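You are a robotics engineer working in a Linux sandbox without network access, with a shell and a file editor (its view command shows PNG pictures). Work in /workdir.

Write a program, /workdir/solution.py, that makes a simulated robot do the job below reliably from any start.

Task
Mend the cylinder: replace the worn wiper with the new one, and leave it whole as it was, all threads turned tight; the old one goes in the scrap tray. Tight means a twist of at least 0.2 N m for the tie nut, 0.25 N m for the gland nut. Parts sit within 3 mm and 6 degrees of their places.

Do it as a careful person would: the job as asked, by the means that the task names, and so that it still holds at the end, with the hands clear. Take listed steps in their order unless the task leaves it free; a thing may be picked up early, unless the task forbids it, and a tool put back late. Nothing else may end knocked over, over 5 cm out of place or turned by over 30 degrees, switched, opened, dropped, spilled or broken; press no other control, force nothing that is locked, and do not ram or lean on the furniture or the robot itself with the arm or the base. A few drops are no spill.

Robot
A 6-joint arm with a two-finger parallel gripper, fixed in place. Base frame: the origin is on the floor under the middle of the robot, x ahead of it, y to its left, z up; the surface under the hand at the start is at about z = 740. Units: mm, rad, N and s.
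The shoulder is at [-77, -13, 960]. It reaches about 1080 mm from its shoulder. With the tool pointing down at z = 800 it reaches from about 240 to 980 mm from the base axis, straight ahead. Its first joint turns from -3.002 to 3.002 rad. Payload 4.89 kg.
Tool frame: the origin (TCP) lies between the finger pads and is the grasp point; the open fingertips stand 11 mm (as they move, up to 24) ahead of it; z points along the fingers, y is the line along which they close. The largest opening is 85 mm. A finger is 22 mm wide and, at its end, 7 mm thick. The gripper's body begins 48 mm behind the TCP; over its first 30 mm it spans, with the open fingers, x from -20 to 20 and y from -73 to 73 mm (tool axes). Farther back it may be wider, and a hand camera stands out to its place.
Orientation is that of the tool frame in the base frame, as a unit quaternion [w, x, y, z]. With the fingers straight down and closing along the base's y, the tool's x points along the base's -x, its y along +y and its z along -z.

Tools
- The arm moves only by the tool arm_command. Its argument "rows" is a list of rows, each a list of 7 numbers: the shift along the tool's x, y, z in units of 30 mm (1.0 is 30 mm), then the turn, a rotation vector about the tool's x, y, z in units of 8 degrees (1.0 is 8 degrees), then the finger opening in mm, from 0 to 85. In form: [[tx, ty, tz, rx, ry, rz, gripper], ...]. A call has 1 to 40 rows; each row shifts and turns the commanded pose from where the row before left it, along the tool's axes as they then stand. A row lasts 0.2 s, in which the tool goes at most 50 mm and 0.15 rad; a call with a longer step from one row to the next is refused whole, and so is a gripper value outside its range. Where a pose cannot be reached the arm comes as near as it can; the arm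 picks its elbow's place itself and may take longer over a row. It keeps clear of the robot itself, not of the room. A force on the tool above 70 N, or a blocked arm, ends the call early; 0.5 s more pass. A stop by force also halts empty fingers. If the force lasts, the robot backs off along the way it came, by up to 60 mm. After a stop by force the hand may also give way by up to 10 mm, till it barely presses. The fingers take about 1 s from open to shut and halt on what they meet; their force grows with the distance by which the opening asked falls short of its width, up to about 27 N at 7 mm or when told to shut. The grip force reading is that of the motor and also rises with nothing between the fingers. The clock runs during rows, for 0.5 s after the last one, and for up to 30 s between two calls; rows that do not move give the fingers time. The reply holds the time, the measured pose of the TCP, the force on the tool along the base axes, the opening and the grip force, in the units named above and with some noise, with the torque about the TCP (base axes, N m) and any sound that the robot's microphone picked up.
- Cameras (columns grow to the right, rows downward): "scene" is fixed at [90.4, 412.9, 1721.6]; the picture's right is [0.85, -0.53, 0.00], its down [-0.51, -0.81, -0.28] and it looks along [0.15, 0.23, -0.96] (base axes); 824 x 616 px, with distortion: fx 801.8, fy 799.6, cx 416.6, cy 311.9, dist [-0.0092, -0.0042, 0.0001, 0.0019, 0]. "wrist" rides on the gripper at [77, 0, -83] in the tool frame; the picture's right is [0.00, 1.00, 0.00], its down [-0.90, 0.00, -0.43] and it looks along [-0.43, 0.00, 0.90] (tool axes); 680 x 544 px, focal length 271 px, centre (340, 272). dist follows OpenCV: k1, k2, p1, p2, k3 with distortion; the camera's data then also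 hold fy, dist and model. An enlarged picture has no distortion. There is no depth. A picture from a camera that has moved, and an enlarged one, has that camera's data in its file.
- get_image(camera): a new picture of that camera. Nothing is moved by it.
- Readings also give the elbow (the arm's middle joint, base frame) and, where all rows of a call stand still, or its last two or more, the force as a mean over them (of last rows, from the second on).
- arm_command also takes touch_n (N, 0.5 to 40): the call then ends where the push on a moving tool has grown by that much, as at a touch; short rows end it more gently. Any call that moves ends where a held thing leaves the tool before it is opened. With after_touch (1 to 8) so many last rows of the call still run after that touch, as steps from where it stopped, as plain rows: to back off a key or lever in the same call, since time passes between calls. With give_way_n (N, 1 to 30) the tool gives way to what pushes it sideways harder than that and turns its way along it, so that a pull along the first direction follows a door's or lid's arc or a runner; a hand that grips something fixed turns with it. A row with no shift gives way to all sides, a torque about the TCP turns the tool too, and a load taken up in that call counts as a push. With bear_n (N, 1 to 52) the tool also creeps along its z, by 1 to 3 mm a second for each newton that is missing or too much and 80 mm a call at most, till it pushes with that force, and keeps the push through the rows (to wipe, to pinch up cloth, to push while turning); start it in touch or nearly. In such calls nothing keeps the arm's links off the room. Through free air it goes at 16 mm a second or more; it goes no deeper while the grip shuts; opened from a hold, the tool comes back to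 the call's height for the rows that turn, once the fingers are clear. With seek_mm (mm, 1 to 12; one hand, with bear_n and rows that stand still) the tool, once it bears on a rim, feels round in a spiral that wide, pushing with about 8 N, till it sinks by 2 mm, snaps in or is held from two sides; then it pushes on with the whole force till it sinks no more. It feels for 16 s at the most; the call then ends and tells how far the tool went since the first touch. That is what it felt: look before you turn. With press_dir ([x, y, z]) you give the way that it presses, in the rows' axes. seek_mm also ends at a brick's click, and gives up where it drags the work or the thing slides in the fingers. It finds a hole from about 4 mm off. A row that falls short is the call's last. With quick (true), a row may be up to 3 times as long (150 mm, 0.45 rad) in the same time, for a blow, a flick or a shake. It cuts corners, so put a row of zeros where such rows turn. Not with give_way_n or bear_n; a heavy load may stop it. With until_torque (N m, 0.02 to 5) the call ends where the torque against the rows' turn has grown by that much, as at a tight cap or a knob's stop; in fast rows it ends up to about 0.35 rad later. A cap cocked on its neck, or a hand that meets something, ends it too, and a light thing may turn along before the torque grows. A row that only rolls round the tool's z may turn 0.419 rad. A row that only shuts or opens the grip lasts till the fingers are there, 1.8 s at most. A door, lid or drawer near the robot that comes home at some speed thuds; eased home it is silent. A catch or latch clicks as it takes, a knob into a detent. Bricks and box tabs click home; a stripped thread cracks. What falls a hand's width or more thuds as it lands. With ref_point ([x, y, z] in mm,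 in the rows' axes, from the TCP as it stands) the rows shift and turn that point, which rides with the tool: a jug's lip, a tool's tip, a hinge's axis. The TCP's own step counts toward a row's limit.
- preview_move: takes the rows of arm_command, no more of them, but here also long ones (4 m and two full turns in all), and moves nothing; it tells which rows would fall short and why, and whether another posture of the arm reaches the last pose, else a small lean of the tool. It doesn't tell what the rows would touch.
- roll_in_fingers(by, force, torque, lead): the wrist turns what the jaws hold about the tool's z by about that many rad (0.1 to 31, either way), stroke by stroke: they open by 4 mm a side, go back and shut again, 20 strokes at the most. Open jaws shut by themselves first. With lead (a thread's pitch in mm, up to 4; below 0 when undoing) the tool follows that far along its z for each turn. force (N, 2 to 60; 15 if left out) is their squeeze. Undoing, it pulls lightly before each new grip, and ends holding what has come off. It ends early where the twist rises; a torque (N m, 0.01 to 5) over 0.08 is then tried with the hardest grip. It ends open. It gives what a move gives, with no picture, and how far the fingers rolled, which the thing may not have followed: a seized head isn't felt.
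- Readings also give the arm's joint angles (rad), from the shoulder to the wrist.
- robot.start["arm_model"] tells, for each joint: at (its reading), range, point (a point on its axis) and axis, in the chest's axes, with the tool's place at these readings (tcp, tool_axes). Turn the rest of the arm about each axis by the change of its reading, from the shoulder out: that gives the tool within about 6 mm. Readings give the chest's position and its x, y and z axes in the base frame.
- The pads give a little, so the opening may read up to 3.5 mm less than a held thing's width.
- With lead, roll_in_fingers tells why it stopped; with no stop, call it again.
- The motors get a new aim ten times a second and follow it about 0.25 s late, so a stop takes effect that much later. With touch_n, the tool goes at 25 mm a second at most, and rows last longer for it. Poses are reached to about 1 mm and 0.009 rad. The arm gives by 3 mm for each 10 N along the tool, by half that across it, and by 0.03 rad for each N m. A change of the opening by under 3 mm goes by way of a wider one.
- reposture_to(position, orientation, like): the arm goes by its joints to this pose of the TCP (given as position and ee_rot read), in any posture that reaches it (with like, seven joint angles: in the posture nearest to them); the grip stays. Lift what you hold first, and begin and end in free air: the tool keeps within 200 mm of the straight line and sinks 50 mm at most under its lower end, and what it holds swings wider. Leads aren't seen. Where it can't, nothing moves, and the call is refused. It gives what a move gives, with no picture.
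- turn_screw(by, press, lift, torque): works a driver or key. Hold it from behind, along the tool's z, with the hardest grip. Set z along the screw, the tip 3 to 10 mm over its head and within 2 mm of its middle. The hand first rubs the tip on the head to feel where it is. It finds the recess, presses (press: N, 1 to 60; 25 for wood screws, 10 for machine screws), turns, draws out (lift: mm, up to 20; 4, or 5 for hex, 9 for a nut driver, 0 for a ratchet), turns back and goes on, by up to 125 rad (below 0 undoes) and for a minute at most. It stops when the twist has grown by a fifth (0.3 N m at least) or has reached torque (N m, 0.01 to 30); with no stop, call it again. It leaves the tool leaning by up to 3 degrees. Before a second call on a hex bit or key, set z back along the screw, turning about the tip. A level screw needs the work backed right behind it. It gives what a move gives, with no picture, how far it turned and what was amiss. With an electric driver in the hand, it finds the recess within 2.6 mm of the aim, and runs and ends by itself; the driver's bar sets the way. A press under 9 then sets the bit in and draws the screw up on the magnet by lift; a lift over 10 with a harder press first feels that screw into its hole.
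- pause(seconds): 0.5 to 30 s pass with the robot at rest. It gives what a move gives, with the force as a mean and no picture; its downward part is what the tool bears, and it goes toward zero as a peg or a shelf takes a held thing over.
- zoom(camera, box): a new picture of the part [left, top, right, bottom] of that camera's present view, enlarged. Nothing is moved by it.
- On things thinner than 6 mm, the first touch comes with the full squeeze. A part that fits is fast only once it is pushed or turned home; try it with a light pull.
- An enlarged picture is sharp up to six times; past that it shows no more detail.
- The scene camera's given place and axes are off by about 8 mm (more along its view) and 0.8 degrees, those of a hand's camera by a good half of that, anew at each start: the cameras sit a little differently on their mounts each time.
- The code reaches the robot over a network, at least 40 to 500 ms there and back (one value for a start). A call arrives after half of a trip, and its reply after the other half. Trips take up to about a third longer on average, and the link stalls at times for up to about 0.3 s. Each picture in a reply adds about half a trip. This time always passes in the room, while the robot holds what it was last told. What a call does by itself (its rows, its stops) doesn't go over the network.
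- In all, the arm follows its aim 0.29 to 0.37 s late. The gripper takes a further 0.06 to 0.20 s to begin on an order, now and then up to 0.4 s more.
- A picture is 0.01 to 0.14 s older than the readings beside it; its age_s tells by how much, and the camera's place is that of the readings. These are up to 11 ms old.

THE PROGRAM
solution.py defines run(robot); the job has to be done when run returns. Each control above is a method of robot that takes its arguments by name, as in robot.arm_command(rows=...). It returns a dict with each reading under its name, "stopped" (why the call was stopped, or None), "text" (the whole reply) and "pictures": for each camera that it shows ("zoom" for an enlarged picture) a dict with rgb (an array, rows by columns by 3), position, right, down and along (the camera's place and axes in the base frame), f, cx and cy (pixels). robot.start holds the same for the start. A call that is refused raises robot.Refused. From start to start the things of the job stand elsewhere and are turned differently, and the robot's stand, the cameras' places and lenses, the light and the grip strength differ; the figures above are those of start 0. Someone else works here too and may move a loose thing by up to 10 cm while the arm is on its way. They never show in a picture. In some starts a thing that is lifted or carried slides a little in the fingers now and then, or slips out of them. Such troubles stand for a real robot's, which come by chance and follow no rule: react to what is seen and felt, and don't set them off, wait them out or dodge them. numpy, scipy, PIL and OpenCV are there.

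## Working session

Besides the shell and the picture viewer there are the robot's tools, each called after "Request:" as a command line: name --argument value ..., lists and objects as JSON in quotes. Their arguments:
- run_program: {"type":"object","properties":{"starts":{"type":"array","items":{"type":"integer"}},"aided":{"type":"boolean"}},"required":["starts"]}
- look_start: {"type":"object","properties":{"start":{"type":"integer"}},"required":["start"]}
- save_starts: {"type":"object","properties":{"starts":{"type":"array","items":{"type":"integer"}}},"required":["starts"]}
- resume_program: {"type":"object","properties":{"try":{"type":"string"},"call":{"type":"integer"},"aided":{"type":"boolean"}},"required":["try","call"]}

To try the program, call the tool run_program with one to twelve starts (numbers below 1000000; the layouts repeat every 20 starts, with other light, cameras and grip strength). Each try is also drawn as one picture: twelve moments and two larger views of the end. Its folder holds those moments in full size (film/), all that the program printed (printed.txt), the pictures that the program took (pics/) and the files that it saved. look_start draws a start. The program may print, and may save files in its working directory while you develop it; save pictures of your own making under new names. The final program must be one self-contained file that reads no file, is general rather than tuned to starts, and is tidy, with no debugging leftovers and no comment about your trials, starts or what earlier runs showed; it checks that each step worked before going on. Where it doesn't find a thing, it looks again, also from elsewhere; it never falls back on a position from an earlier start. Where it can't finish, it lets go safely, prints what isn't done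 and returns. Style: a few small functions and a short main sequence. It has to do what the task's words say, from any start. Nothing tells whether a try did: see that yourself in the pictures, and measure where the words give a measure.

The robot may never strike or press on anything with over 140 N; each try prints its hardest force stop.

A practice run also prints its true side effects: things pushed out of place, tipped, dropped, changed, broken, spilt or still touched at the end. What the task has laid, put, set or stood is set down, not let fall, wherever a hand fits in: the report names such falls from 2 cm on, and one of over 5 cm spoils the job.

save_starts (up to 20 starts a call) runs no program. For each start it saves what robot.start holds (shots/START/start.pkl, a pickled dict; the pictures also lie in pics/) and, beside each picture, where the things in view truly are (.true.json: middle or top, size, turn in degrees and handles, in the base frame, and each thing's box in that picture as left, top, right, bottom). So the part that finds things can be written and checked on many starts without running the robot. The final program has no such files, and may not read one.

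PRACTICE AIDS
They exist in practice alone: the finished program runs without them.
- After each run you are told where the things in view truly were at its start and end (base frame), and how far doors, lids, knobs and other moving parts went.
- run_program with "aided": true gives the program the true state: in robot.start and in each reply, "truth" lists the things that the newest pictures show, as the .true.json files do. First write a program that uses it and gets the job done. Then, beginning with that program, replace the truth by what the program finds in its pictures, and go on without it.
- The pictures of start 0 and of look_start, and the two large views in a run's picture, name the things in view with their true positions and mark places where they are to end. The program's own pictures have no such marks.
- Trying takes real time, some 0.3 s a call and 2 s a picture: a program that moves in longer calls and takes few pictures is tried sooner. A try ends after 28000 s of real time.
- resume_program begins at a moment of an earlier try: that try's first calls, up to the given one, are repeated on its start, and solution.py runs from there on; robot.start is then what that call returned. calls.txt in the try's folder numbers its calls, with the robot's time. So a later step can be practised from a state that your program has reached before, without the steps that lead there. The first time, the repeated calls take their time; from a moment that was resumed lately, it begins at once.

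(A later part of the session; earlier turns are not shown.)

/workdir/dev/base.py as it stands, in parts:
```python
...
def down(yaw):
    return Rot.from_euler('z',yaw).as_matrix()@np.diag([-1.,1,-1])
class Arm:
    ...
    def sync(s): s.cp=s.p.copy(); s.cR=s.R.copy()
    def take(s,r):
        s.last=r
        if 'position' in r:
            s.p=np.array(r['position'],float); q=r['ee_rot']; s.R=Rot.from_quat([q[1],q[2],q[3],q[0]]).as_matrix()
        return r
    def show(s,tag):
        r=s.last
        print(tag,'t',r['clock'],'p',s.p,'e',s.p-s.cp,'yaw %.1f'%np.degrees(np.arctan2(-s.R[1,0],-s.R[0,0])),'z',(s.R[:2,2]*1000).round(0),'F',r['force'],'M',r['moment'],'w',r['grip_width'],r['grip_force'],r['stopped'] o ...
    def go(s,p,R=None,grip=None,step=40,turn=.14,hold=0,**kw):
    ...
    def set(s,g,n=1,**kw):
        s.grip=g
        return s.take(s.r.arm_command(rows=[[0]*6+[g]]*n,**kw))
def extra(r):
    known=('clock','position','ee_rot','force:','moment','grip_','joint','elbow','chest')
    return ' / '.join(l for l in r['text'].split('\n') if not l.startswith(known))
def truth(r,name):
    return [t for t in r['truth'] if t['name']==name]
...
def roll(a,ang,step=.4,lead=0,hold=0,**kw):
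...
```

Request:
run_program --starts '[1,4,9,13,16,18]' --aided true

```text
start 1: the program ran to its end; ended at 99 s after 63 calls; force stops 0; side effects: none; picture: runs/009_start1/film.png
truly, at the start (base frame, mm): cylinder head middle [684.0, 405.0, 834.0], turned -45.0 degrees; wiper middle [810.0, 272.0, 745.0], turned 29.0 degrees; tie nut middle [617.0, 417.0, 844.0], turned -45.0 degrees; tie nut middle [672.0, 472.0, 844.0], turned -45.0 degrees; tie nut middle [672.0, 362.0, 844.0], turned -45.0 degrees; tie nut middle [727.0, 417.0, 844.0], turned -45.0 degrees; port cap middle [618.0, 471.0, 776.0], turned -45.0 degrees; port cap middle [725.0, 364.0, 847.0], turned -45.0 degrees; gland nut middle [672.0, 417.0, 859.0], turned -45.0 degrees; clamp pad middle [672.0, 417.0, 896.0], turned -45.0 degrees; scrap top [636.0, 217.0, 744.0], turned 25.0 degrees; scrap tray middle [636.0, 217.0, 754.0], turned 25.0 degrees
truly, at the end (base frame, mm): piston rod middle [672.0, 417.0, 835.0], turned -45.0 degrees; cylinder head middle [684.0, 405.0, 834.0], turned -45.0 degrees; wiper middle [810.0, 272.0, 745.0], turned 29.0 degrees; tie nut middle [617.0, 417.0, 844.0], turned -53.0 degrees; tie nut middle [672.0, 472.0, 844.0], turned -57.0 degrees; tie nut middle [672.0, 362.0, 844.0], turned -53.0 degrees; tie nut middle [727.0, 417.0, 844.0], turned -53.0 degrees; port cap middle [725.0, 364.0, 847.0], turned -45.0 degrees; gland nut middle [672.0, 417.0, 859.0], turned -45.0 degrees; clamp pad middle [672.0, 417.0, 896.0], turned -45.0 degrees; scrap top [636.0, 217.0, 744.0], turned 25.0 degrees; scrap tray middle [636.0, 217.0, 754.0], turned 25.0 degrees; leaflet middle [850.0, 548.0, 873.0], turned -52.0 degrees
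over t 4.0 p [ 670.6  415.7 1058.6] e [-1.4 -1.3 -1.4] yaw 45.0 z [-3.  3.] F [0.2, -0.7, -0.3] M [0.0, 0.06, 0.03] w 85.2 0.0  | mean force: [0.22, 0.65, 0.26]
   T leaflet [850.0, 548.0, 873.0] yaw -52.0 tilt 0 [420.0, 193.0, 265.0] [740.0, 1005.0]
tie t 33.6 p [729.1 417.3 862.7] e [ 1.95  0.3  -2.3 ] yaw 0.0 z [-2.  2.] F [-0.5, 0.9, 0.6] M [0.16, 0.06, 0.02] w 26.1 30.5  | mean force: [-0.02, 0.88, 0.04]
[0.13, 0.19, 0.19, 0.16, 0.06, 0.05, 0.0]
tie t 53.4 p [671.7 473.3 866.3] e [-0.3   1.15  1.3 ] yaw 90.0 z [-1.  1.] F [-4.1, -1.9, 0.1] M [-0.01, 0.06, -0.01] w 25.9 30.7  | mean force: [-3.11, -0.67, 0.71]
[0.15, 0.12, 0.2, 0.18, 0.22, 0.14, 0.1]
tie t 70.5 p [616.2 417.1 865.2] e [-0.65  0.1   0.2 ] yaw 0.2 z [2. 2.] F [0.2, 5.3, -0.2] M [0.07, -0.03, -0.01] w 26.1 31.4  | mean force: [0.22, 2.61, -0.02]
[0.16, 0.16, 0.19, 0.16, 0.19, 0.09, 0.06]
tie t 88.1 p [671.8 361.3 864.8] e [-0.2  -0.55 -0.2 ] yaw 89.7 z [0. 3.] F [3.2, 0.4, 0.5] M [-0.02, 0.01, 0.01] w 25.9 30.4  | mean force: [1.12, 0.23, 0.06]
[0.11, 0.2, 0.21, 0.17, 0.14, 0.14, 0.08]
   T tie nut [617.0, 417.0, 844.0] yaw -53.0 tilt 0 [26.0, 26.0, 15.0] [837.0, 852.0]
   T tie nut [672.0, 472.0, 844.0] yaw -57.0 tilt 0 [26.0, 26.0, 15.0] [837.0, 852.0]
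   T tie nut [672.0, 362.0, 844.0] yaw -53.0 tilt 0 [26.0, 26.0, 15.0] [837.0, 852.0]
   T tie nut [727.0, 417.0, 844.0] yaw -53.0 tilt 0 [26.0, 26.0, 15.0] [837.0, 852.0]

start 4: the program ran to its end; ended at 97 s after 63 calls; force stops 0; side effects: none; picture: runs/009_start4/film.png
truly, at the start (base frame, mm): cylinder barrel middle [707.0, 382.0, 793.0], turned -45.0 degrees; cylinder head middle [719.0, 370.0, 834.0], turned -45.0 degrees; wiper middle [774.0, 495.0, 745.0], turned 159.0 degrees; tie nut middle [652.0, 382.0, 844.0], turned -45.0 degrees; tie nut middle [707.0, 437.0, 844.0], turned -45.0 degrees; tie nut middle [707.0, 327.0, 844.0], turned -45.0 degrees; tie nut middle [762.0, 382.0, 844.0], turned -45.0 degrees; port cap middle [653.0, 436.0, 776.0], turned -45.0 degrees; port cap middle [761.0, 328.0, 847.0], turned -45.0 degrees; gland nut middle [707.0, 382.0, 859.0], turned -45.0 degrees; clamp pad middle [707.0, 382.0, 896.0], turned -45.0 degrees; scrap top [587.0, 308.0, 744.0], turned -56.0 degrees
truly, at the end (base frame, mm): piston rod middle [707.0, 382.0, 835.0], turned -45.0 degrees; cylinder head middle [719.0, 370.0, 834.0], turned -45.0 degrees; wiper middle [774.0, 495.0, 745.0], turned 159.0 degrees; tie nut middle [652.0, 382.0, 844.0], turned -53.0 degrees; tie nut middle [707.0, 437.0, 844.0], turned -54.0 degrees; tie nut middle [707.0, 327.0, 844.0], turned -51.0 degrees; tie nut middle [762.0, 382.0, 844.0], turned -49.0 degrees; port cap middle [653.0, 436.0, 776.0], turned -45.0 degrees; port cap middle [761.0, 328.0, 847.0], turned -45.0 degrees; gland nut middle [707.0, 382.0, 859.0], turned -45.0 degrees; clamp pad middle [707.0, 382.0, 896.0], turned -45.0 degrees; scrap top [587.0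, 308.0, 744.0], turned -56.0 degrees; scrap tray middle [587.0, 308.0, 754.0], turned -56.0 degrees; leaflet middle [875.0, 588.0, 873.0], turned -45.0 degrees
over t 4.1 p [ 707.6  382.1 1060.8] e [0.6 0.1 0.8] yaw 45.0 z [-0. -4.] F [-0.8, 0.5, 1.2] M [-0.03, 0.01, 0.0] w 85.4 0.0  | mean force: [0.53, -0.11, 0.31]
   T leaflet [875.0, 588.0, 873.0] yaw -45.0 tilt 0 [420.0, 193.0, 265.0] [740.0, 1005.0]
tie t 33.5 p [761.9 381.9 865. ] e [-0.25 -0.1   0.  ] yaw -0.0 z [-4.  0.] F [-0.4, -0.6, -0.2] M [0.12, 0.03, 0.0] w 26.0 24.6  | mean force: [-0.09, 0.06, -0.29]
[0.11, 0.12, 0.12, 0.09, 0.08, 0.07, 0.02]
tie t 51.2 p [706.9 436.7 865.6] e [-0.1  -0.45  0.6 ] yaw 90.0 z [ 4. -1.] F [1.7, -0.7, 0.2] M [-0.02, 0.01, -0.01] w 25.9 25.3  | mean force: [0.83, 0.23, 0.15]
[0.14, 0.13, 0.2, 0.19, 0.11, 0.1, 0.07]
tie t 68.0 p [651.8 381.9 865. ] e [-0.05 -0.1   0.  ] yaw -0.0 z [2. 0.] F [-0.1, -2.2, 0.5] M [-0.06, 0.0, 0.03] w 26.0 25.2  | mean force: [-0.19, -1.63, 0.09]
[0.12, 0.15, 0.2, 0.09, 0.14, 0.08, 0.04]
tie t 85.8 p [707.5 326.2 864.8] e [ 0.5  -0.65 -0.2 ] yaw 89.9 z [-3.  6.] F [0.6, 0.3, 0.8] M [-0.01, 0.03, 0.01] w 26.3 24.8  | mean force: [0.1, 0.23, 0.0]
[0.15, 0.17, 0.15, 0.13, 0.14, 0.05, 0.05]
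   T tie nut [652.0, 382.0, 844.0] yaw -53.0 tilt 0 [26.0, 26.0, 15.0] [837.0, 852.0]
   T tie nut [707.0, 437.0, 844.0] yaw -54.0 tilt 0 [26.0, 26.0, 15.0] [837.0, 852.0]
   T tie nut [707.0, 327.0, 844.0] yaw -51.0 tilt 0 [26.0, 26.0, 15.0] [837.0, 852.0]
   T tie nut [762.0, 382.0, 844.0] yaw -49.0 tilt 0 [26.0, 26.0, 15.0] [837.0, 852.0]

start 9: the program ran to its end; ended at 91 s after 63 calls; force stops 0; side effects: none; picture: runs/009_start9/film.png
truly, at the start (base frame, mm): cylinder barrel middle [720.0, -180.0, 793.0], turned -90.0 degrees; piston rod middle [720.0, -180.0, 835.0], turned -90.0 degrees; cylinder head middle [720.0, -197.0, 834.0], turned -90.0 degrees; wiper middle [709.0, -413.0, 745.0], turned -73.0 degrees; tie nut middle [681.0, -141.0, 844.0], turned -90.0 degrees; tie nut middle [759.0, -141.0, 844.0], turned -90.0 degrees; tie nut middle [681.0, -219.0, 844.0], turned -90.0 degrees; tie nut middle [759.0, -219.0, 844.0], turned -90.0 degrees; port cap middle [720.0, -104.0, 776.0], turned -90.0 degrees; port cap middle [720.0, -256.0, 847.0], turned -90.0 degrees; gland nut middle [720.0, -180.0, 859.0], turned -90.0 degrees; clamp pad middle [720.0, -180.0, 896.0], turned -90.0 degrees; scrap top [789.0, -334.0, 744.0], turned 177.0 degrees
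truly, at the end (base frame, mm): cylinder barrel middle [720.0, -180.0, 793.0], turned -90.0 degrees; piston rod middle [720.0, -180.0, 835.0], turned -90.0 degrees; cylinder head middle [720.0, -197.0, 834.0], turned -90.0 degrees; wiper middle [709.0, -413.0, 745.0], turned -73.0 degrees; tie nut middle [681.0, -141.0, 844.0], turned -97.0 degrees; tie nut middle [759.0, -141.0, 844.0], turned -100.0 degrees; tie nut middle [681.0, -219.0, 844.0], turned -97.0 degrees; tie nut middle [759.0, -219.0, 844.0], turned -98.0 degrees; port cap middle [720.0, -256.0, 847.0], turned -90.0 degrees; gland nut middle [720.0, -180.0, 859.0], turned -90.0 degrees; clamp pad middle [720.0, -180.0, 896.0], turned -90.0 degrees; scrap top [789.0, -334.0, 744.0], turned 177.0 degrees; scrap tray middle [789.0, -334.0, 754.0], turned 177.0 degrees; leaflet middle [981.0, -148.0, 873.0], turned -90.0 degrees
over t 3.2 p [ 721.4 -180.8 1057.8] e [ 1.4 -0.8 -2.2] yaw -0.1 z [0. 0.] F [-0.1, 0.3, -0.3] M [0.01, 0.01, -0.01] w 85.3 0.0  | mean force: [0.34, -0.6, 0.16]
   T leaflet [981.0, -148.0, 873.0] yaw -90.0 tilt 0 [420.0, 193.0, 265.0] [740.0, 1005.0]
tie t 30.9 p [ 759.6 -219.8  863.9] e [ 0.6 -0.8 -1.1] yaw -44.9 z [-4. -0.] F [-6.0, -3.7, 2.5] M [0.04, -0.06, 0.0] w 26.1 33.8  | mean force: [-3.22, -2.39, 0.93]
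[0.16, 0.16, 0.17, 0.17, 0.12, 0.09, 0.02]
tie t 48.0 p [ 760.7 -140.   866.4] e [1.7 1.  1.4] yaw 45.0 z [6. 0.] F [2.9, -2.3, -0.2] M [-0.02, -0.03, 0.01] w 26.1 33.2  | mean force: [2.16, -1.4, 0.13]
[0.13, 0.18, 0.19, 0.17, 0.13, -0.02, 0.08]
tie t 64.3 p [ 680.5 -140.8  864.5] e [-0.5  0.2 -0.5] yaw -45.0 z [-7. -1.] F [-1.4, -1.4, 0.1] M [-0.03, 0.05, -0.01] w 25.9 33.6  | mean force: [-1.83, -1.4, 0.38]
[0.13, 0.17, 0.16, 0.12, 0.09, 0.07, -0.01]
tie t 81.0 p [ 680.8 -219.3  864.8] e [-0.2 -0.3 -0.2] yaw 45.0 z [ 2. -4.] F [3.2, -1.9, -1.3] M [-0.03, -0.01, -0.02] w 25.9 33.8  | mean force: [1.91, -1.59, -0.02]
[0.15, 0.22, 0.19, 0.17, 0.11, 0.02, 0.01]
   T tie nut [681.0, -141.0, 844.0] yaw -97.0 tilt 0 [26.0, 26.0, 15.0] [837.0, 852.0]
   T tie nut [759.0, -141.0, 844.0] yaw -100.0 tilt 0 [26.0, 26.0, 15.0] [837.0, 852.0]
   T tie nut [681.0, -219.0, 844.0] yaw -97.0 tilt 0 [26.0, 26.0, 15.0] [837.0, 852.0]
   T tie nut [759.0, -219.0, 844.0] yaw -98.0 tilt 0 [26.0, 26.0, 15.0] [837.0, 852.0]

start 13: the program ran to its end; ended at 104 s after 63 calls; force stops 0; side effects: none; picture: runs/009_start13/film.png
truly, at the start (base frame, mm): cylinder barrel middle [601.0, 417.0, 793.0], turned -45.0 degrees; piston rod middle [601.0, 417.0, 835.0], turned -45.0 degrees; cylinder head middle [613.0, 405.0, 834.0], turned -45.0 degrees; wiper middle [502.0, 525.0, 745.0], turned 91.0 degrees; tie nut middle [546.0, 417.0, 844.0], turned -45.0 degrees; tie nut middle [601.0, 472.0, 844.0], turned -45.0 degrees; tie nut middle [601.0, 362.0, 844.0], turned -45.0 degrees; tie nut middle [656.0, 417.0, 844.0], turned -45.0 degrees; port cap middle [547.0, 471.0, 776.0], turned -45.0 degrees; port cap middle [655.0, 364.0, 847.0], turned -45.0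 degrees; gland nut middle [601.0, 417.0, 859.0], turned -45.0 degrees; clamp pad middle [601.0, 417.0, 896.0], turned -45.0 degrees; scrap top [764.0, 297.0, 744.0], turned -45.0 degrees
truly, at the end (base frame, mm): cylinder barrel middle [601.0, 417.0, 793.0], turned -45.0 degrees; piston rod middle [601.0, 417.0, 835.0], turned -45.0 degrees; cylinder head middle [613.0, 405.0, 834.0], turned -45.0 degrees; wiper middle [502.0, 525.0, 745.0], turned 91.0 degrees; tie nut middle [546.0, 417.0, 844.0], turned -54.0 degrees; tie nut middle [601.0, 472.0, 844.0], turned -59.0 degrees; tie nut middle [601.0, 362.0, 844.0], turned -54.0 degrees; tie nut middle [656.0, 417.0, 844.0], turned -58.0 degrees; port cap middle [547.0, 471.0, 776.0], turned -45.0 degrees; port cap middle [655.0, 364.0, 847.0], turned -45.0 degrees; gland nut middle [601.0, 417.0, 859.0], turned -45.0 degrees; clamp pad middle [601.0, 417.0, 896.0], turned -45.0 degrees; scrap top [764.0, 297.0, 744.0], turned -45.0 degrees; scrap tray middle [764.0, 297.0, 754.0], turned -45.0 degrees; leaflet middle [794.0, 528.0, 873.0], turned -50.0 degrees
over t 2.9 p [ 600.9  415.2 1059.7] e [-0.1 -1.8 -0.3] yaw 45.0 z [4. 2.] F [-0.5, -0.2, -0.2] M [0.01, 0.03, -0.03] w 85.0 0.0  | mean force: [0.52, -0.22, 0.09]
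   T leaflet [794.0, 528.0, 873.0] yaw -50.0 tilt 0 [420.0, 193.0, 265.0] [740.0, 1005.0]
tie t 34.7 p [656.  417.6 862.7] e [-0.15  0.6  -2.3 ] yaw 0.2 z [-2. -2.] F [1.3, -2.4, 0.6] M [0.01, 0.06, -0.06] w 26.0 42.1  | mean force: [-0.15, -1.6, 0.1]
[0.15, 0.15, 0.24, 0.2, 0.11, 0.18, 0.13]
tie t 55.1 p [600.6 470.6 867.4] e [-0.4  -1.55  2.4 ] yaw 90.0 z [3. 0.] F [-1.8, -1.0, -0.3] M [-0.01, 0.05, 0.02] w 25.9 42.0  | mean force: [-1.3, -0.05, 0.29]
[0.09, 0.16, 0.14, 0.21, 0.19, 0.15, 0.14]
tie t 72.8 p [545.9 417.2 865.4] e [0.05 0.2  0.4 ] yaw -0.1 z [0. 6.] F [0.3, 5.7, 0.4] M [-0.12, 0.08, 0.0] w 26.1 42.4  | mean force: [-0.48, 4.65, -0.05]
[0.18, 0.2, 0.19, 0.23, 0.11, 0.1, 0.07]
tie t 91.5 p [600.9 361.2 863.7] e [-0.1  -0.65 -1.3 ] yaw 89.8 z [-3.  3.] F [1.6, 0.2, 0.1] M [-0.02, -0.06, 0.01] w 26.0 41.5  | mean force: [0.53, 0.48, 0.18]
[0.18, 0.21, 0.2, 0.14, 0.16, 0.1, 0.06]
   T tie nut [546.0, 417.0, 844.0] yaw -54.0 tilt 0 [26.0, 26.0, 15.0] [837.0, 852.0]
   T tie nut [601.0, 472.0, 844.0] yaw -59.0 tilt 0 [26.0, 26.0, 15.0] [837.0, 852.0]
   T tie nut [601.0, 362.0, 844.0] yaw -54.0 tilt 0 [26.0, 26.0, 15.0] [837.0, 852.0]
   T tie nut [656.0, 417.0, 844.0] yaw -58.0 tilt 0 [26.0, 26.0, 15.0] [837.0, 852.0]

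start 16: the program ran to its end; ended at 91 s after 63 calls; force stops 0; side effects: none; picture: runs/009_start16/film.png
truly, at the start (base frame, mm): cylinder barrel middle [720.0, -230.0, 793.0], turned -90.0 degrees; piston rod middle [720.0, -230.0, 835.0], turned -90.0 degrees; cylinder head middle [720.0, -247.0, 834.0], turned -90.0 degrees; wiper middle [798.0, -332.0, 745.0], turned -58.0 degrees; tie nut middle [681.0, -191.0, 844.0], turned -90.0 degrees; tie nut middle [759.0, -191.0, 844.0], turned -90.0 degrees; tie nut middle [681.0, -269.0, 844.0], turned -90.0 degrees; tie nut middle [759.0, -269.0, 844.0], turned -90.0 degrees; port cap middle [720.0, -154.0, 776.0], turned -90.0 degrees; port cap middle [720.0, -306.0, 847.0], turned -90.0 degrees; gland nut middle [720.0, -230.0, 859.0], turned -90.0 degrees; clamp pad middle [720.0, -230.0, 896.0], turned -90.0 degrees; scrap top [650.0, -489.0, 744.0], turned 95.0 degrees
truly, at the end (base frame, mm): piston rod middle [720.0, -230.0, 835.0], turned -90.0 degrees; cylinder head middle [720.0, -247.0, 834.0], turned -90.0 degrees; wiper middle [798.0, -332.0, 745.0], turned -58.0 degrees; tie nut middle [681.0, -191.0, 844.0], turned -96.0 degrees; tie nut middle [759.0, -191.0, 844.0], turned -101.0 degrees; tie nut middle [681.0, -269.0, 844.0], turned -96.0 degrees; tie nut middle [759.0, -269.0, 844.0], turned -98.0 degrees; port cap middle [720.0, -154.0, 776.0], turned -90.0 degrees; port cap middle [720.0, -306.0, 847.0], turned -90.0 degrees; gland nut middle [720.0, -230.0, 859.0], turned -90.0 degrees; clamp pad middle [720.0, -230.0, 896.0], turned -90.0 degrees; scrap top [650.0, -489.0, 744.0], turned 95.0 degrees; scrap tray middle [650.0, -489.0, 754.0],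 turned 95.0 degrees; leaflet middle [942.0, -150.0, 873.0], turned -89.0 degrees
over t 2.6 p [ 718.9 -229.8 1061.4] e [-1.1  0.2  1.4] yaw -0.0 z [-2. -2.] F [0.9, 0.6, 0.1] M [0.02, -0.01, 0.0] w 85.0 0.0  | mean force: [0.91, 0.08, 0.23]
   T leaflet [942.0, -150.0, 873.0] yaw -89.0 tilt 0 [420.0, 193.0, 265.0] [740.0, 1005.0]
tie t 29.3 p [ 759.4 -269.6  863.9] e [ 0.4 -0.6 -1.1] yaw -44.9 z [-4.  2.] F [-0.4, -1.0, 0.1] M [-0.17, 0.12, 0.01] w 25.9 24.8  | mean force: [-0.73, -0.83, 0.0]
[0.13, 0.17, 0.19, 0.16, 0.11, 0.08, 0.03]
tie t 47.4 p [ 760.  -190.1  863.8] e [ 1.   0.9 -1.2] yaw 44.8 z [ 3. -3.] F [2.1, -1.9, 0.4] M [-0.02, -0.02, -0.01] w 26.1 24.7  | mean force: [1.01, -0.6, 0.05]
[0.11, 0.16, 0.19, 0.13, 0.14, 0.09, 0.14]
tie t 62.9 p [ 681.5 -192.1  864.6] e [ 0.5 -1.1 -0.4] yaw -44.9 z [0. 0.] F [1.7, 2.4, 0.8] M [-0.06, 0.03, 0.06] w 25.8 24.7  | mean force: [1.33, 1.51, 0.02]
[0.16, 0.2, 0.15, 0.1, 0.12, 0.07, 0.05]
tie t 81.1 p [ 681.2 -269.   865.9] e [ 0.2 -0.   0.9] yaw 44.9 z [ 4. -0.] F [5.6, -3.1, 0.4] M [-0.07, -0.07, 0.01] w 25.8 25.0  | mean force: [3.61, -2.58, -0.1]
[0.18, 0.17, 0.15, 0.13, 0.1, 0.07, 0.05]
   T tie nut [681.0, -191.0, 844.0] yaw -96.0 tilt 0 [26.0, 26.0, 15.0] [837.0, 852.0]
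   T tie nut [759.0, -191.0, 844.0] yaw -101.0 tilt 0 [26.0, 26.0, 15.0] [837.0, 852.0]
   T tie nut [681.0, -269.0, 844.0] yaw -96.0 tilt 0 [26.0, 26.0, 15.0] [837.0, 852.0]
   T tie nut [759.0, -269.0, 844.0] yaw -98.0 tilt 0 [26.0, 26.0, 15.0] [837.0, 852.0]

start 18: the program ran to its end; ended at 111 s after 63 calls; force stops 0; side effects: none; picture: runs/009_start18/film.png
truly, at the start (base frame, mm): cylinder barrel middle [707.0, 311.0, 793.0], turned -45.0 degrees; cylinder head middle [719.0, 299.0, 834.0], turned -45.0 degrees; wiper middle [880.0, 250.0, 745.0], turned 55.0 degrees; tie nut middle [652.0, 311.0, 844.0], turned -45.0 degrees; tie nut middle [707.0, 366.0, 844.0], turned -45.0 degrees; tie nut middle [707.0, 256.0, 844.0], turned -45.0 degrees; tie nut middle [762.0, 311.0, 844.0], turned -45.0 degrees; port cap middle [653.0, 365.0, 776.0], turned -45.0 degrees; port cap middle [761.0, 257.0, 847.0], turned -45.0 degrees; gland nut middle [707.0, 311.0, 859.0], turned -45.0 degrees; clamp pad middle [707.0, 311.0, 896.0], turned -45.0 degrees; scrap top [677.0, 105.0, 744.0], turned 115.0 degrees
truly, at the end (base frame, mm): piston rod middle [707.0, 311.0, 835.0], turned -45.0 degrees; cylinder head middle [719.0, 299.0, 834.0], turned -45.0 degrees; wiper middle [880.0, 250.0, 745.0], turned 55.0 degrees; tie nut middle [652.0, 311.0, 844.0], turned -53.0 degrees; tie nut middle [707.0, 366.0, 844.0], turned -60.0 degrees; tie nut middle [707.0, 256.0, 844.0], turned -55.0 degrees; tie nut middle [762.0, 311.0, 844.0], turned -58.0 degrees; port cap middle [653.0, 365.0, 776.0], turned -45.0 degrees; port cap middle [761.0, 257.0, 847.0], turned -45.0 degrees; gland nut middle [707.0, 311.0, 859.0], turned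 -45.0 degrees; clamp pad middle [707.0, 311.0, 896.0], turned -45.0 degrees; scrap top [677.0, 105.0, 744.0], turned 115.0 degrees; scrap tray middle [677.0, 105.0, 754.0], turned 115.0 degrees; leaflet middle [926.0, 453.0, 873.0], turned -47.0 degrees
over t 4.2 p [ 708.3  309.6 1058.5] e [ 1.3 -1.4 -1.5] yaw 45.0 z [-1.  2.] F [0.1, -0.5, 0.7] M [0.01, -0.01, 0.0] w 85.3 0.0  | mean force: [0.49, -0.05, 0.23]
   T leaflet [926.0, 453.0, 873.0] yaw -47.0 tilt 0 [420.0, 193.0, 265.0] [740.0, 1005.0]
tie t 37.4 p [762.2 311.2 864.2] e [ 0.05  0.2  -0.8 ] yaw -0.1 z [-2.  2.] F [1.6, 4.5, -0.3] M [-0.19, -0.05, 0.03] w 25.7 37.3  | mean force: [0.28, 1.54, 0.2]
[0.15, 0.17, 0.18, 0.18, 0.25, 0.19, 0.16]
tie t 57.7 p [707.1 365.5 865.5] e [ 0.1  -0.65  0.5 ] yaw 89.7 z [ 3. -0.] F [-2.5, 0.0, 0.5] M [-0.01, 0.04, 0.0] w 25.8 37.8  | mean force: [-1.97, -0.35, 0.42]
[0.13, 0.12, 0.18, 0.22, 0.25, 0.21, 0.16]
tie t 77.5 p [652.9 311.1 865. ] e [1.05 0.1  0.  ] yaw -0.2 z [2. 4.] F [-0.3, 1.1, 0.1] M [-0.05, -0.07, 0.09] w 26.0 37.7  | mean force: [0.17, 0.72, 0.05]
[0.09, 0.2, 0.15, 0.19, 0.14, 0.11, 0.07]
tie t 97.9 p [706.9 255.3 864.5] e [-0.1  -0.55 -0.5 ] yaw 90.1 z [4. 7.] F [2.9, 0.2, 0.6] M [-0.06, -0.06, 0.0] w 26.1 37.8  | mean force: [1.8, 0.05, 0.14]
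[0.15, 0.18, 0.21, 0.21, 0.22, 0.12, 0.08]
   T tie nut [652.0, 311.0, 844.0] yaw -53.0 tilt 0 [26.0, 26.0, 15.0] [837.0, 852.0]
   T tie nut [707.0, 366.0, 844.0] yaw -60.0 tilt 0 [26.0, 26.0, 15.0] [837.0, 852.0]
   T tie nut [707.0, 256.0, 844.0] yaw -55.0 tilt 0 [26.0, 26.0, 15.0] [837.0, 852.0]
   T tie nut [762.0, 311.0, 844.0] yaw -58.0 tilt 0 [26.0, 26.0, 15.0] [837.0, 852.0]
```

```bash
cd /workdir; for d in $(ls -d runs/*/ | tail -6); do echo $d; cut -c1-150 $d/printed.txt | grep -v ^over | sed 's/^tie.* w /tie w /' | cut -c1-100; done
```

```text
runs/009_start1/
   T leaflet [850.0, 548.0, 873.0] yaw -52.0 tilt 0 [420.0, 193.0, 265.0] [740.0, 1005.0]
tie w 26.1 30.5  | mean force: [-0.02, 
[0.13, 0.19, 0.19, 0.16, 0.06, 0.05, 0.0]
tie w 25.9 30.7  | mean force: [-3.
[0.15, 0.12, 0.2, 0.18, 0.22, 0.14, 0.1]
tie w 26.1 31.4  | mean force: [0.22, 2
[0.16, 0.16, 0.19, 0.16, 0.19, 0.09, 0.06]
tie w 25.9 30.4  | mean force: [1.12, 0.
[0.11, 0.2, 0.21, 0.17, 0.14, 0.14, 0.08]
   T tie nut [617.0, 417.0, 844.0] yaw -53.0 tilt 0 [26.0, 26.0, 15.0] [837.0, 852.0]
   T tie nut [672.0, 472.0, 844.0] yaw -57.0 tilt 0 [26.0, 26.0, 15.0] [837.0, 852.0]
   T tie nut [672.0, 362.0, 844.0] yaw -53.0 tilt 0 [26.0, 26.0, 15.0] [837.0, 852.0]
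   T tie nut [727.0, 417.0, 844.0] yaw -53.0 tilt 0 [26.0, 26.0, 15.0] [837.0, 852.0]
runs/009_start13/
   T leaflet [794.0, 528.0, 873.0] yaw -50.0 tilt 0 [420.0, 193.0, 265.0] [740.0, 1005.0]
tie w 26.0 42.1  | mean force: [-0.15,
[0.15, 0.15, 0.24, 0.2, 0.11, 0.18, 0.13]
tie w 25.9 42.0  | mean force: [-1.3,
[0.09, 0.16, 0.14, 0.21, 0.19, 0.15, 0.14]
tie w 26.1 42.4  | mean force: [-0.48, 4.65,
[0.18, 0.2, 0.19, 0.23, 0.11, 0.1, 0.07]
tie w 26.0 41.5  | mean force: [0.53,
[0.18, 0.21, 0.2, 0.14, 0.16, 0.1, 0.06]
   T tie nut [546.0, 417.0, 844.0] yaw -54.0 tilt 0 [26.0, 26.0, 15.0] [837.0, 852.0]
   T tie nut [601.0, 472.0, 844.0] yaw -59.0 tilt 0 [26.0, 26.0, 15.0] [837.0, 852.0]
   T tie nut [601.0, 362.0, 844.0] yaw -54.0 tilt 0 [26.0, 26.0, 15.0] [837.0, 852.0]
   T tie nut [656.0, 417.0, 844.0] yaw -58.0 tilt 0 [26.0, 26.0, 15.0] [837.0, 852.0]
runs/009_start16/
   T leaflet [942.0, -150.0, 873.0] yaw -89.0 tilt 0 [420.0, 193.0, 265.0] [740.0, 1005.0]
tie w 25.9 24.8  | mean force: [-0.
[0.13, 0.17, 0.19, 0.16, 0.11, 0.08, 0.03]
tie w 26.1 24.7  | mean force: [1.0
[0.11, 0.16, 0.19, 0.13, 0.14, 0.09, 0.14]
tie w 25.8 24.7  | mean force: [1.33, 1
[0.16, 0.2, 0.15, 0.1, 0.12, 0.07, 0.05]
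tie w 25.8 25.0  | mean force: [3.61
[0.18, 0.17, 0.15, 0.13, 0.1, 0.07, 0.05]
   T tie nut [681.0, -191.0, 844.0] yaw -96.0 tilt 0 [26.0, 26.0, 15.0] [837.0, 852.0]
   T tie nut [759.0, -191.0, 844.0] yaw -101.0 tilt 0 [26.0, 26.0, 15.0] [837.0, 852.0]
   T tie nut [681.0, -269.0, 844.0] yaw -96.0 tilt 0 [26.0, 26.0, 15.0] [837.0, 852.0]
   T tie nut [759.0, -269.0, 844.0] yaw -98.0 tilt 0 [26.0, 26.0, 15.0] [837.0, 852.0]
runs/009_start18/
   T leaflet [926.0, 453.0, 873.0] yaw -47.0 tilt 0 [420.0, 193.0, 265.0] [740.0, 1005.0]
tie w 25.7 37.3  | mean force: [0.28
[0.15, 0.17, 0.18, 0.18, 0.25, 0.19, 0.16]
tie w 25.8 37.8  | mean force: [-1.97,
[0.13, 0.12, 0.18, 0.22, 0.25, 0.21, 0.16]
tie w 26.0 37.7  | mean force: [0.17, 0.7
[0.09, 0.2, 0.15, 0.19, 0.14, 0.11, 0.07]
tie w 26.1 37.8  | mean force: [1.8, 0.0
[0.15, 0.18, 0.21, 0.21, 0.22, 0.12, 0.08]
   T tie nut [652.0, 311.0, 844.0] yaw -53.0 tilt 0 [26.0, 26.0, 15.0] [837.0, 852.0]
   T tie nut [707.0, 366.0, 844.0] yaw -60.0 tilt 0 [26.0, 26.0, 15.0] [837.0, 852.0]
   T tie nut [707.0, 256.0, 844.0] yaw -55.0 tilt 0 [26.0, 26.0, 15.0] [837.0, 852.0]
   T tie nut [762.0, 311.0, 844.0] yaw -58.0 tilt 0 [26.0, 26.0, 15.0] [837.0, 852.0]
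runs/009_start4/
   T leaflet [875.0, 588.0, 873.0] yaw -45.0 tilt 0 [420.0, 193.0, 265.0] [740.0, 1005.0]
tie w 26.0 24.6  | mean force: [-0.09
[0.11, 0.12, 0.12, 0.09, 0.08, 0.07, 0.02]
tie w 25.9 25.3  | mean force: [0.83
[0.14, 0.13, 0.2, 0.19, 0.11, 0.1, 0.07]
tie w 26.0 25.2  | mean force: [-0.19, 
[0.12, 0.15, 0.2, 0.09, 0.14, 0.08, 0.04]
tie w 26.3 24.8  | mean force: [0.1, 0
[0.15, 0.17, 0.15, 0.13, 0.14, 0.05, 0.05]
   T tie nut [652.0, 382.0, 844.0] yaw -53.0 tilt 0 [26.0, 26.0, 15.0] [837.0, 852.0]
   T tie nut [707.0, 437.0, 844.0] yaw -54.0 tilt 0 [26.0, 26.0, 15.0] [837.0, 852.0]
   T tie nut [707.0, 327.0, 844.0] yaw -51.0 tilt 0 [26.0, 26.0, 15.0] [837.0, 852.0]
   T tie nut [762.0, 382.0, 844.0] yaw -49.0 tilt 0 [26.0, 26.0, 15.0] [837.0, 852.0]
runs/009_start9/
   T leaflet [981.0, -148.0, 873.0] yaw -90.0 tilt 0 [420.0, 193.0, 265.0] [740.0, 1005.0]
tie w 26.1 33.8  | mean force: [-3.2
[0.16, 0.16, 0.17, 0.17, 0.12, 0.09, 0.02]
tie w 26.1 33.2  | mean force: [2.16, -1
[0.13, 0.18, 0.19, 0.17, 0.13, -0.02, 0.08]
tie w 25.9 33.6  | mean force: [-1
[0.13, 0.17, 0.16, 0.12, 0.09, 0.07, -0.01]
tie w 25.9 33.8  | mean force: [1.
[0.15, 0.22, 0.19, 0.17, 0.11, 0.02, 0.01]
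   T tie nut [681.0, -141.0, 844.0] yaw -97.0 tilt 0 [26.0, 26.0, 15.0] [837.0, 852.0]
   T tie nut [759.0, -141.0, 844.0] yaw -100.0 tilt 0 [26.0, 26.0, 15.0] [837.0, 852.0]
   T tie nut [681.0, -219.0, 844.0] yaw -97.0 tilt 0 [26.0, 26.0, 15.0] [837.0, 852.0]
   T tie nut [759.0, -219.0, 844.0] yaw -98.0 tilt 0 [26.0, 26.0, 15.0] [837.0, 852.0]
```

```bash
cd /workdir; cat > dev/e8.py <<'E'
def yaw_of(robot,name,s):
    r=robot.get_image(camera='wrist')
    return [t['yaw'] for t in r['truth'] if t['name']==name and np.hypot(*(np.array(t['centre'])-s)[:2])<5]
def run(robot):
    a=Arm(robot)
    g=truth(robot.start,'gland nut')[0]; c=np.array(g['centre'])*[1,1,0]; cy=np.radians(g['yaw']); y=cy+np.pi/2
    a.go(c+[0,0,1000],down(y),hold=2)
    for k in range(3):
        ang=cy+np.pi/4+k*np.pi/2; s=c+55.15*np.array([np.cos(ang),np.sin(ang),0])
        yy=y+(ang-y+np.pi/2)%np.pi-np.pi/2
        a.go(s+[0,0,950],down(yy),grip=42); a.go(s+[0,0,865],hold=2)
        if k<2:
          for t in (.1,.15,.2,.25,.3,.4,.5):
            a.set(0); y0=a.R.copy()
            r=roll(a,.5*(1-2*k),step=.025,until_torque=t)
            print('nut',k,'until',t,bool(r['stopped']),'tool turned %.1f'%np.degrees(Rot.from_matrix(y0.T@a.R).as_rotvec()[2]),'Mz',r['moment'][2],yaw_of(robot,'tie nut',s))
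            a.set(34); a.sync(); a.go(s+[0,0,865],down(yy))
            if k==1 and not r['stopped']: break
        else:
          for t in (.2,.3):
            a.take(robot.roll_in_fingers(by=1.0,force=30,lead=1,torque=t)); a.show('roll'); print(yaw_of(robot,'tie nut',s))
        a.set(42); a.sync(); a.go(s+[0,0,950])
    a.go(c+[0,0,950],down(y),grip=60); a.go(c+[0,0,882],hold=2)
    for t in (.15,.2,.25,.3,.35,.4,.5,.6,.8):
        a.set(0); y0=a.R.copy()
        r=roll(a,.5,step=.025,until_torque=t)
        print('gland until',t,bool(r['stopped']),'tool turned %.1f'%np.degrees(Rot.from_matrix(y0.T@a.R).as_rotvec()[2]),'Mz',r['moment'][2],yaw_of(robot,'gland nut',c))
        a.set(54); a.sync(); a.go(c+[0,0,882],down(y))
E
(cat dev/base.py dev/e8.py) > solution.py
```

```text
(no output)
```

Request:
run_program --starts '[16]' --aided true

```text
start 16: the program ran to its end; ended at 179 s after 104 calls; force stops 0; side effects: none; picture: runs/010_start16/film.png
truly, at the start (base frame, mm): cylinder barrel middle [720.0, -230.0, 793.0], turned -90.0 degrees; piston rod middle [720.0, -230.0, 835.0], turned -90.0 degrees; cylinder head middle [720.0, -247.0, 834.0], turned -90.0 degrees; wiper middle [798.0, -332.0, 745.0], turned -58.0 degrees; tie nut middle [681.0, -191.0, 844.0], turned -90.0 degrees; tie nut middle [759.0, -191.0, 844.0], turned -90.0 degrees; tie nut middle [681.0, -269.0, 844.0], turned -90.0 degrees; tie nut middle [759.0, -269.0, 844.0], turned -90.0 degrees; port cap middle [720.0, -154.0, 776.0], turned -90.0 degrees; port cap middle [720.0, -306.0, 847.0], turned -90.0 degrees; gland nut middle [720.0, -230.0, 859.0], turned -90.0 degrees; clamp pad middle [720.0, -230.0, 896.0], turned -90.0 degrees; scrap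 top [650.0, -489.0, 744.0], turned 95.0 degrees
truly, at the end (base frame, mm): piston rod middle [720.0, -230.0, 835.0], turned -90.0 degrees; cylinder head middle [720.0, -247.0, 834.0], turned -90.0 degrees; wiper middle [798.0, -332.0, 745.0], turned -58.0 degrees; tie nut middle [681.0, -191.0, 844.0], turned -97.0 degrees; tie nut middle [759.0, -191.0, 845.0], turned -62.0 degrees; tie nut middle [681.0, -269.0, 844.0], turned -90.0 degrees; tie nut middle [759.0, -269.0, 844.0], turned -116.0 degrees; port cap middle [720.0, -154.0, 776.0], turned -90.0 degrees; port cap middle [720.0, -306.0, 847.0], turned -90.0 degrees; gland nut middle [720.0, -230.0, 859.0], turned -105.0 degrees; clamp pad middle [720.0, -230.0, 896.0], turned -90.0 degrees; worn wiper middle [720.0, -230.0, 864.0], turned -90.0 degrees; leaflet middle [942.0, -150.0, 873.0], turned -89.0 degrees; scrap tray middle [650.0, -489.0, 754.0], turned 95.0 degrees
nut 0 until 0.1 True tool turned 0.7 Mz -0.1 [-91.0]
nut 0 until 0.15 True tool turned 2.4 Mz -0.14 [-93.0]
nut 0 until 0.2 True tool turned 7.1 Mz -0.08 [-100.0]
nut 0 until 0.25 False tool turned 28.8 Mz 0.07 [-107.0]
nut 0 until 0.3 False tool turned 28.5 Mz 0.11 [-112.0]
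nut 0 until 0.4 True tool turned 1.5 Mz -0.11 [-113.0]
nut 0 until 0.5 True tool turned 6.5 Mz -0.08 [-117.0]
nut 1 until 0.1 False tool turned -28.4 Mz 0.0 [-62.0]
roll t 97.0 p [ 680.5 -190.8  865. ] e [-0.5  0.2  0. ] yaw -69.2 z [ 4. -5.] F [-0.5, -0.7, -0.2] M [0.02, -0.01, 0.02] w 39.2 0.1 the twist at the wrist rose to the torque asked for | mean force: [-0.03, 0.13, 0.1] / fingers rolled: 0.314 / strokes: 2 / stopped: the twist at the wrist rose to the torque asked for
[-92.0]
roll t 110.4 p [ 680.6 -190.8  865. ] e [-0.4  0.2  0. ] yaw -73.2 z [ 4. -5.] F [0.5, -0.7, 0.1] M [-0.03, -0.01, 0.01] w 37.8 0.0 the twist at the wrist rose to the torque asked for | mean force: [-0.15, 0.11, 0.09] / fingers rolled: 0.0 / strokes: 2 / stopped: the twist at the wrist rose to the torque asked for
[-97.0]
gland until 0.15 True tool turned 0.6 Mz -0.23 [-91.0]
gland until 0.2 True tool turned 1.3 Mz -0.26 [-92.0]
gland until 0.25 True tool turned 1.9 Mz -0.24 [-93.0]
gland until 0.3 True tool turned 2.6 Mz -0.3 [-96.0]
gland until 0.35 True tool turned 1.8 Mz -0.24 [-98.0]
gland until 0.4 True tool turned 2.4 Mz -0.19 [-101.0]
gland until 0.5 True tool turned 1.4 Mz -0.32 [-101.0]
gland until 0.6 False tool turned 27.3 Mz 0.56 [-104.0]
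gland until 0.8 False tool turned 27.5 Mz 0.53 [-105.0]
```

```bash
cd /workdir; D=$(ls -d runs/*/ | tail -1); head -12 ${D}printed.txt | cut -c1-300
```

```text
nut 0 until 0.1 True tool turned 0.7 Mz -0.1 [-91.0]
nut 0 until 0.15 True tool turned 2.4 Mz -0.14 [-93.0]
nut 0 until 0.2 True tool turned 7.1 Mz -0.08 [-100.0]
nut 0 until 0.25 False tool turned 28.8 Mz 0.07 [-107.0]
nut 0 until 0.3 False tool turned 28.5 Mz 0.11 [-112.0]
nut 0 until 0.4 True tool turned 1.5 Mz -0.11 [-113.0]
nut 0 until 0.5 True tool turned 6.5 Mz -0.08 [-117.0]
nut 1 until 0.1 False tool turned -28.4 Mz 0.0 [-62.0]
roll t 97.0 p [ 680.5 -190.8  865. ] e [-0.5  0.2  0. ] yaw -69.2 z [ 4. -5.] F [-0.5, -0.7, -0.2] M [0.02, -0.01, 0.02] w 39.2 0.1 the twist at the wrist rose to the torque asked for | mean force: [-0.03, 0.13, 0.1] / fingers rolled: 0.314 / strokes: 2 / stopped: the twist at the wrist rose to the 
[-92.0]
roll t 110.4 p [ 680.6 -190.8  865. ] e [-0.4  0.2  0. ] yaw -73.2 z [ 4. -5.] F [0.5, -0.7, 0.1] M [-0.03, -0.01, 0.01] w 37.8 0.0 the twist at the wrist rose to the torque asked for | mean force: [-0.15, 0.11, 0.09] / fingers rolled: 0.0 / strokes: 2 / stopped: the twist at the wrist rose to the t
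[-97.0]
```

```bash
cd /workdir; cat > dev/e9.py <<'E'
def yaw_of(robot,name,s):
    r=robot.get_image(camera='wrist')
    return [t['yaw'] for t in r['truth'] if t['name']==name and np.hypot(*(np.array(t['centre'])-s)[:2])<5][0]
def curve(robot,a,name,s,z,yy,op,n):
    a.set(0)
    for i in range(5):
        r=roll(a,-.025,hold=1); print('  undo',yaw_of(robot,name,s),r['moment'][2],end=';')
    roll(a,-.5); print('loose',yaw_of(robot,name,s))
    for j in range(n):
        a.set(op); a.sync(); a.go(s+[0,0,z],down(yy)); a.set(0)
        out=[]
        for i in range(4):
            r=roll(a,.05,hold=1); out.append((yaw_of(robot,name,s),r['moment'][2]))
        print(name,out,extra(r))
    a.set(op+8); a.sync(); a.go(s+[0,0,950])
def run(robot):
    a=Arm(robot)
    g=truth(robot.start,'gland nut')[0]; c=np.array(g['centre'])*[1,1,0]; cy=np.radians(g['yaw']); y=cy+np.pi/2
    a.go(c+[0,0,1000],down(y),hold=2)
    ang=cy+np.pi/4; s=c+55.15*np.array([np.cos(ang),np.sin(ang),0])
    yy=y+(ang-y+np.pi/2)%np.pi-np.pi/2
    a.go(s+[0,0,950],down(yy),grip=42); a.go(s+[0,0,865],hold=2)
    curve(robot,a,'tie nut',s,865,yy,34,10)
    a.go(c+[0,0,950],down(y),grip=60); a.go(c+[0,0,882],hold=2)
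    curve(robot,a,'gland nut',c,882,y,54,10)
E
(cat dev/base.py dev/e9.py) > solution.py
```

```text
(no output)
```

Request:
run_program --starts '[13]' --aided true

```text
start 13: the program ran to its end; ended at 301 s after 255 calls; force stops 0; side effects: none; picture: runs/011_start13/film.png
truly, at the start (base frame, mm): cylinder barrel middle [601.0, 417.0, 793.0], turned -45.0 degrees; piston rod middle [601.0, 417.0, 835.0], turned -45.0 degrees; cylinder head middle [613.0, 405.0, 834.0], turned -45.0 degrees; wiper middle [502.0, 525.0, 745.0], turned 91.0 degrees; tie nut middle [546.0, 417.0, 844.0], turned -45.0 degrees; tie nut middle [601.0, 472.0, 844.0], turned -45.0 degrees; tie nut middle [601.0, 362.0, 844.0], turned -45.0 degrees; tie nut middle [656.0, 417.0, 844.0], turned -45.0 degrees; port cap middle [547.0, 471.0, 776.0], turned -45.0 degrees; port cap middle [655.0, 364.0, 847.0], turned -45.0 degrees; gland nut middle [601.0, 417.0, 859.0], turned -45.0 degrees; clamp pad middle [601.0, 417.0, 896.0], turned -45.0 degrees; scrap top [764.0, 297.0, 744.0], turned -45.0 degrees
truly, at the end (base frame, mm): cylinder barrel middle [601.0, 417.0, 793.0], turned -45.0 degrees; piston rod middle [601.0, 417.0, 835.0], turned -45.0 degrees; cylinder head middle [613.0, 405.0, 834.0], turned -45.0 degrees; wiper middle [502.0, 525.0, 745.0], turned 91.0 degrees; tie nut middle [546.0, 417.0, 844.0], turned -45.0 degrees; tie nut middle [601.0, 472.0, 844.0], turned -45.0 degrees; tie nut middle [601.0, 362.0, 844.0], turned -45.0 degrees; tie nut middle [656.0, 417.0, 844.0], turned -61.0 degrees; port cap middle [547.0, 471.0, 776.0], turned -45.0 degrees; port cap middle [655.0, 364.0, 847.0], turned -45.0 degrees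; gland nut middle [601.0, 417.0, 859.0], turned -65.0 degrees; clamp pad middle [601.0, 417.0, 896.0], turned -45.0 degrees; scrap top [764.0, 297.0, 744.0], turned -45.0 degrees; leaflet middle [794.0, 528.0, 873.0], turned -50.0 degrees; scrap tray middle [764.0, 297.0, 754.0], turned -45.0 degrees
  undo -44.0 -0.04;  undo -42.0 -0.07;  undo -41.0 -0.08;  undo -40.0 -0.03;  undo -38.0 -0.01;loose -9.0
tie nut [(-13.0, 0.0), (-15.0, 0.06), (-18.0, 0.03), (-21.0, 0.03)] 
tie nut [(-25.0, -0.01), (-28.0, -0.01), (-31.0, 0.05), (-33.0, 0.05)] 
tie nut [(-33.0, 0.04), (-30.0, 0.0), (-32.0, 0.02), (-35.0, 0.04)] 
tie nut [(-37.0, 0.04), (-37.0, 0.03), (-37.0, 0.0), (-35.0, 0.04)] 
tie nut [(-37.0, -0.01), (-37.0, 0.01), (-33.0, -0.09), (-35.0, 0.02)] 
tie nut [(-36.0, 0.01), (-36.0, 0.0), (-33.0, -0.01), (-35.0, 0.07)] 
tie nut [(-36.0, 0.04), (-36.0, -0.02), (-33.0, -0.02), (-36.0, 0.07)] 
tie nut [(-38.0, -0.02), (-41.0, 0.08), (-41.0, 0.02), (-41.0, -0.04)] 
tie nut [(-43.0, 0.09), (-46.0, 0.08), (-48.0, 0.08), (-51.0, 0.1)] 
tie nut [(-53.0, 0.16), (-56.0, 0.19), (-59.0, 0.2), (-61.0, 0.24)] 
  undo -44.0 -0.16;  undo -42.0 0.01;  undo -41.0 -0.11;  undo -39.0 -0.02;  undo -38.0 -0.12;loose -10.0
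gland nut [(-13.0, -0.04), (-16.0, 0.02), (-19.0, -0.05), (-21.0, 0.0)] 
gland nut [(-24.0, 0.03), (-27.0, -0.02), (-30.0, -0.05), (-33.0, 0.07)] 
gland nut [(-35.0, -0.07), (-38.0, 0.11), (-41.0, 0.16), (-44.0, 0.21)] 
gland nut [(-46.0, 0.18), (-49.0, 0.29), (-51.0, 0.15), (-52.0, 0.33)] 
gland nut [(-54.0, 0.45), (-57.0, 0.39), (-59.0, 0.41), (-62.0, 0.64)] 
gland nut [(-62.0, 0.17), (-62.0, 0.34), (-62.0, 0.49), (-62.0, 0.71)] 
gland nut [(-62.0, 0.15), (-63.0, 0.43), (-63.0, 0.56), (-63.0, 0.73)] 
gland nut [(-63.0, 0.19), (-63.0, 0.26), (-63.0, 0.45), (-64.0, 0.67)] 
gland nut [(-64.0, 0.31), (-64.0, 0.15), (-64.0, 0.39), (-64.0, 0.54)] 
gland nut [(-64.0, 0.3), (-64.0, 0.2), (-64.0, 0.43), (-64.0, 0.53)]
```

```bash
cd /workdir; D=$(ls -d runs/*/ | tail -1); head -12 ${D}printed.txt | cut -c1-120
```

```text
  undo -44.0 -0.04;  undo -42.0 -0.07;  undo -41.0 -0.08;  undo -40.0 -0.03;  undo -38.0 -0.01;loose -9.0
tie nut [(-13.0, 0.0), (-15.0, 0.06), (-18.0, 0.03), (-21.0, 0.03)] 
tie nut [(-25.0, -0.01), (-28.0, -0.01), (-31.0, 0.05), (-33.0, 0.05)] 
tie nut [(-33.0, 0.04), (-30.0, 0.0), (-32.0, 0.02), (-35.0, 0.04)] 
tie nut [(-37.0, 0.04), (-37.0, 0.03), (-37.0, 0.0), (-35.0, 0.04)] 
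tie nut [(-37.0, -0.01), (-37.0, 0.01), (-33.0, -0.09), (-35.0, 0.02)] 
tie nut [(-36.0, 0.01), (-36.0, 0.0), (-33.0, -0.01), (-35.0, 0.07)] 
tie nut [(-36.0, 0.04), (-36.0, -0.02), (-33.0, -0.02), (-36.0, 0.07)] 
tie nut [(-38.0, -0.02), (-41.0, 0.08), (-41.0, 0.02), (-41.0, -0.04)] 
tie nut [(-43.0, 0.09), (-46.0, 0.08), (-48.0, 0.08), (-51.0, 0.1)] 
tie nut [(-53.0, 0.16), (-56.0, 0.19), (-59.0, 0.2), (-61.0, 0.24)] 
  undo -44.0 -0.16;  undo -42.0 0.01;  undo -41.0 -0.11;  undo -39.0 -0.02;  undo -38.0 -0.12;loose -10.0
```

```bash
cd /workdir; cat > dev/e10.py <<'E'
def yaw_of(robot,name,s):
    r=robot.get_image(camera='wrist')
    return [t['yaw'] for t in r['truth'] if t['name']==name and np.hypot(*(np.array(t['centre'])-s)[:2])<5][0]
def run(robot):
    a=Arm(robot)
    g=truth(robot.start,'gland nut')[0]; c=np.array(g['centre'])*[1,1,0]; cy=np.radians(g['yaw']); y=cy+np.pi/2
    a.go(c+[0,0,1000],down(y),hold=2)
    for k in range(4):
        ang=cy+np.pi/4+k*np.pi/2; s=c+55.15*np.array([np.cos(ang),np.sin(ang),0])
        yy=y+(ang-y+np.pi/2)%np.pi-np.pi/2
        a.go(s+[0,0,950],down(yy),grip=42); a.go(s+[0,0,864],hold=2)
        for j in range(8):
            a.set(0); m=[]
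            if k==0:
                for i in range(3): m.append(roll(a,.06)['moment'][2])
            if k==1:
                m.append(roll(a,.14)['moment'][2]); m.append(a.set(0)['moment'][2]); m.append(a.set(0)['moment'][2])
            if k==2:
                for i in range(4): m.append(roll(a,.09)['moment'][2])
            if k==3:
                m.append(roll(a,.35,step=.06)['moment'][2])
            print(k,j,m,yaw_of(robot,'tie nut',s)-g['yaw'],a.last['force'],extra(a.last)[-20:] if 'heard' in extra(a.last) else '')
            if k!=2:
                a.set(32); a.sync(); a.go(s+[0,0,864],down(yy-(j+1)*.1*(k==1)))
        a.set(42); a.sync(); a.go(s+[0,0,950]); print('end',yaw_of(robot,'tie nut',s)-g['yaw'])
E
(cat dev/base.py dev/e10.py) > solution.py
```

```text
(no output)
```

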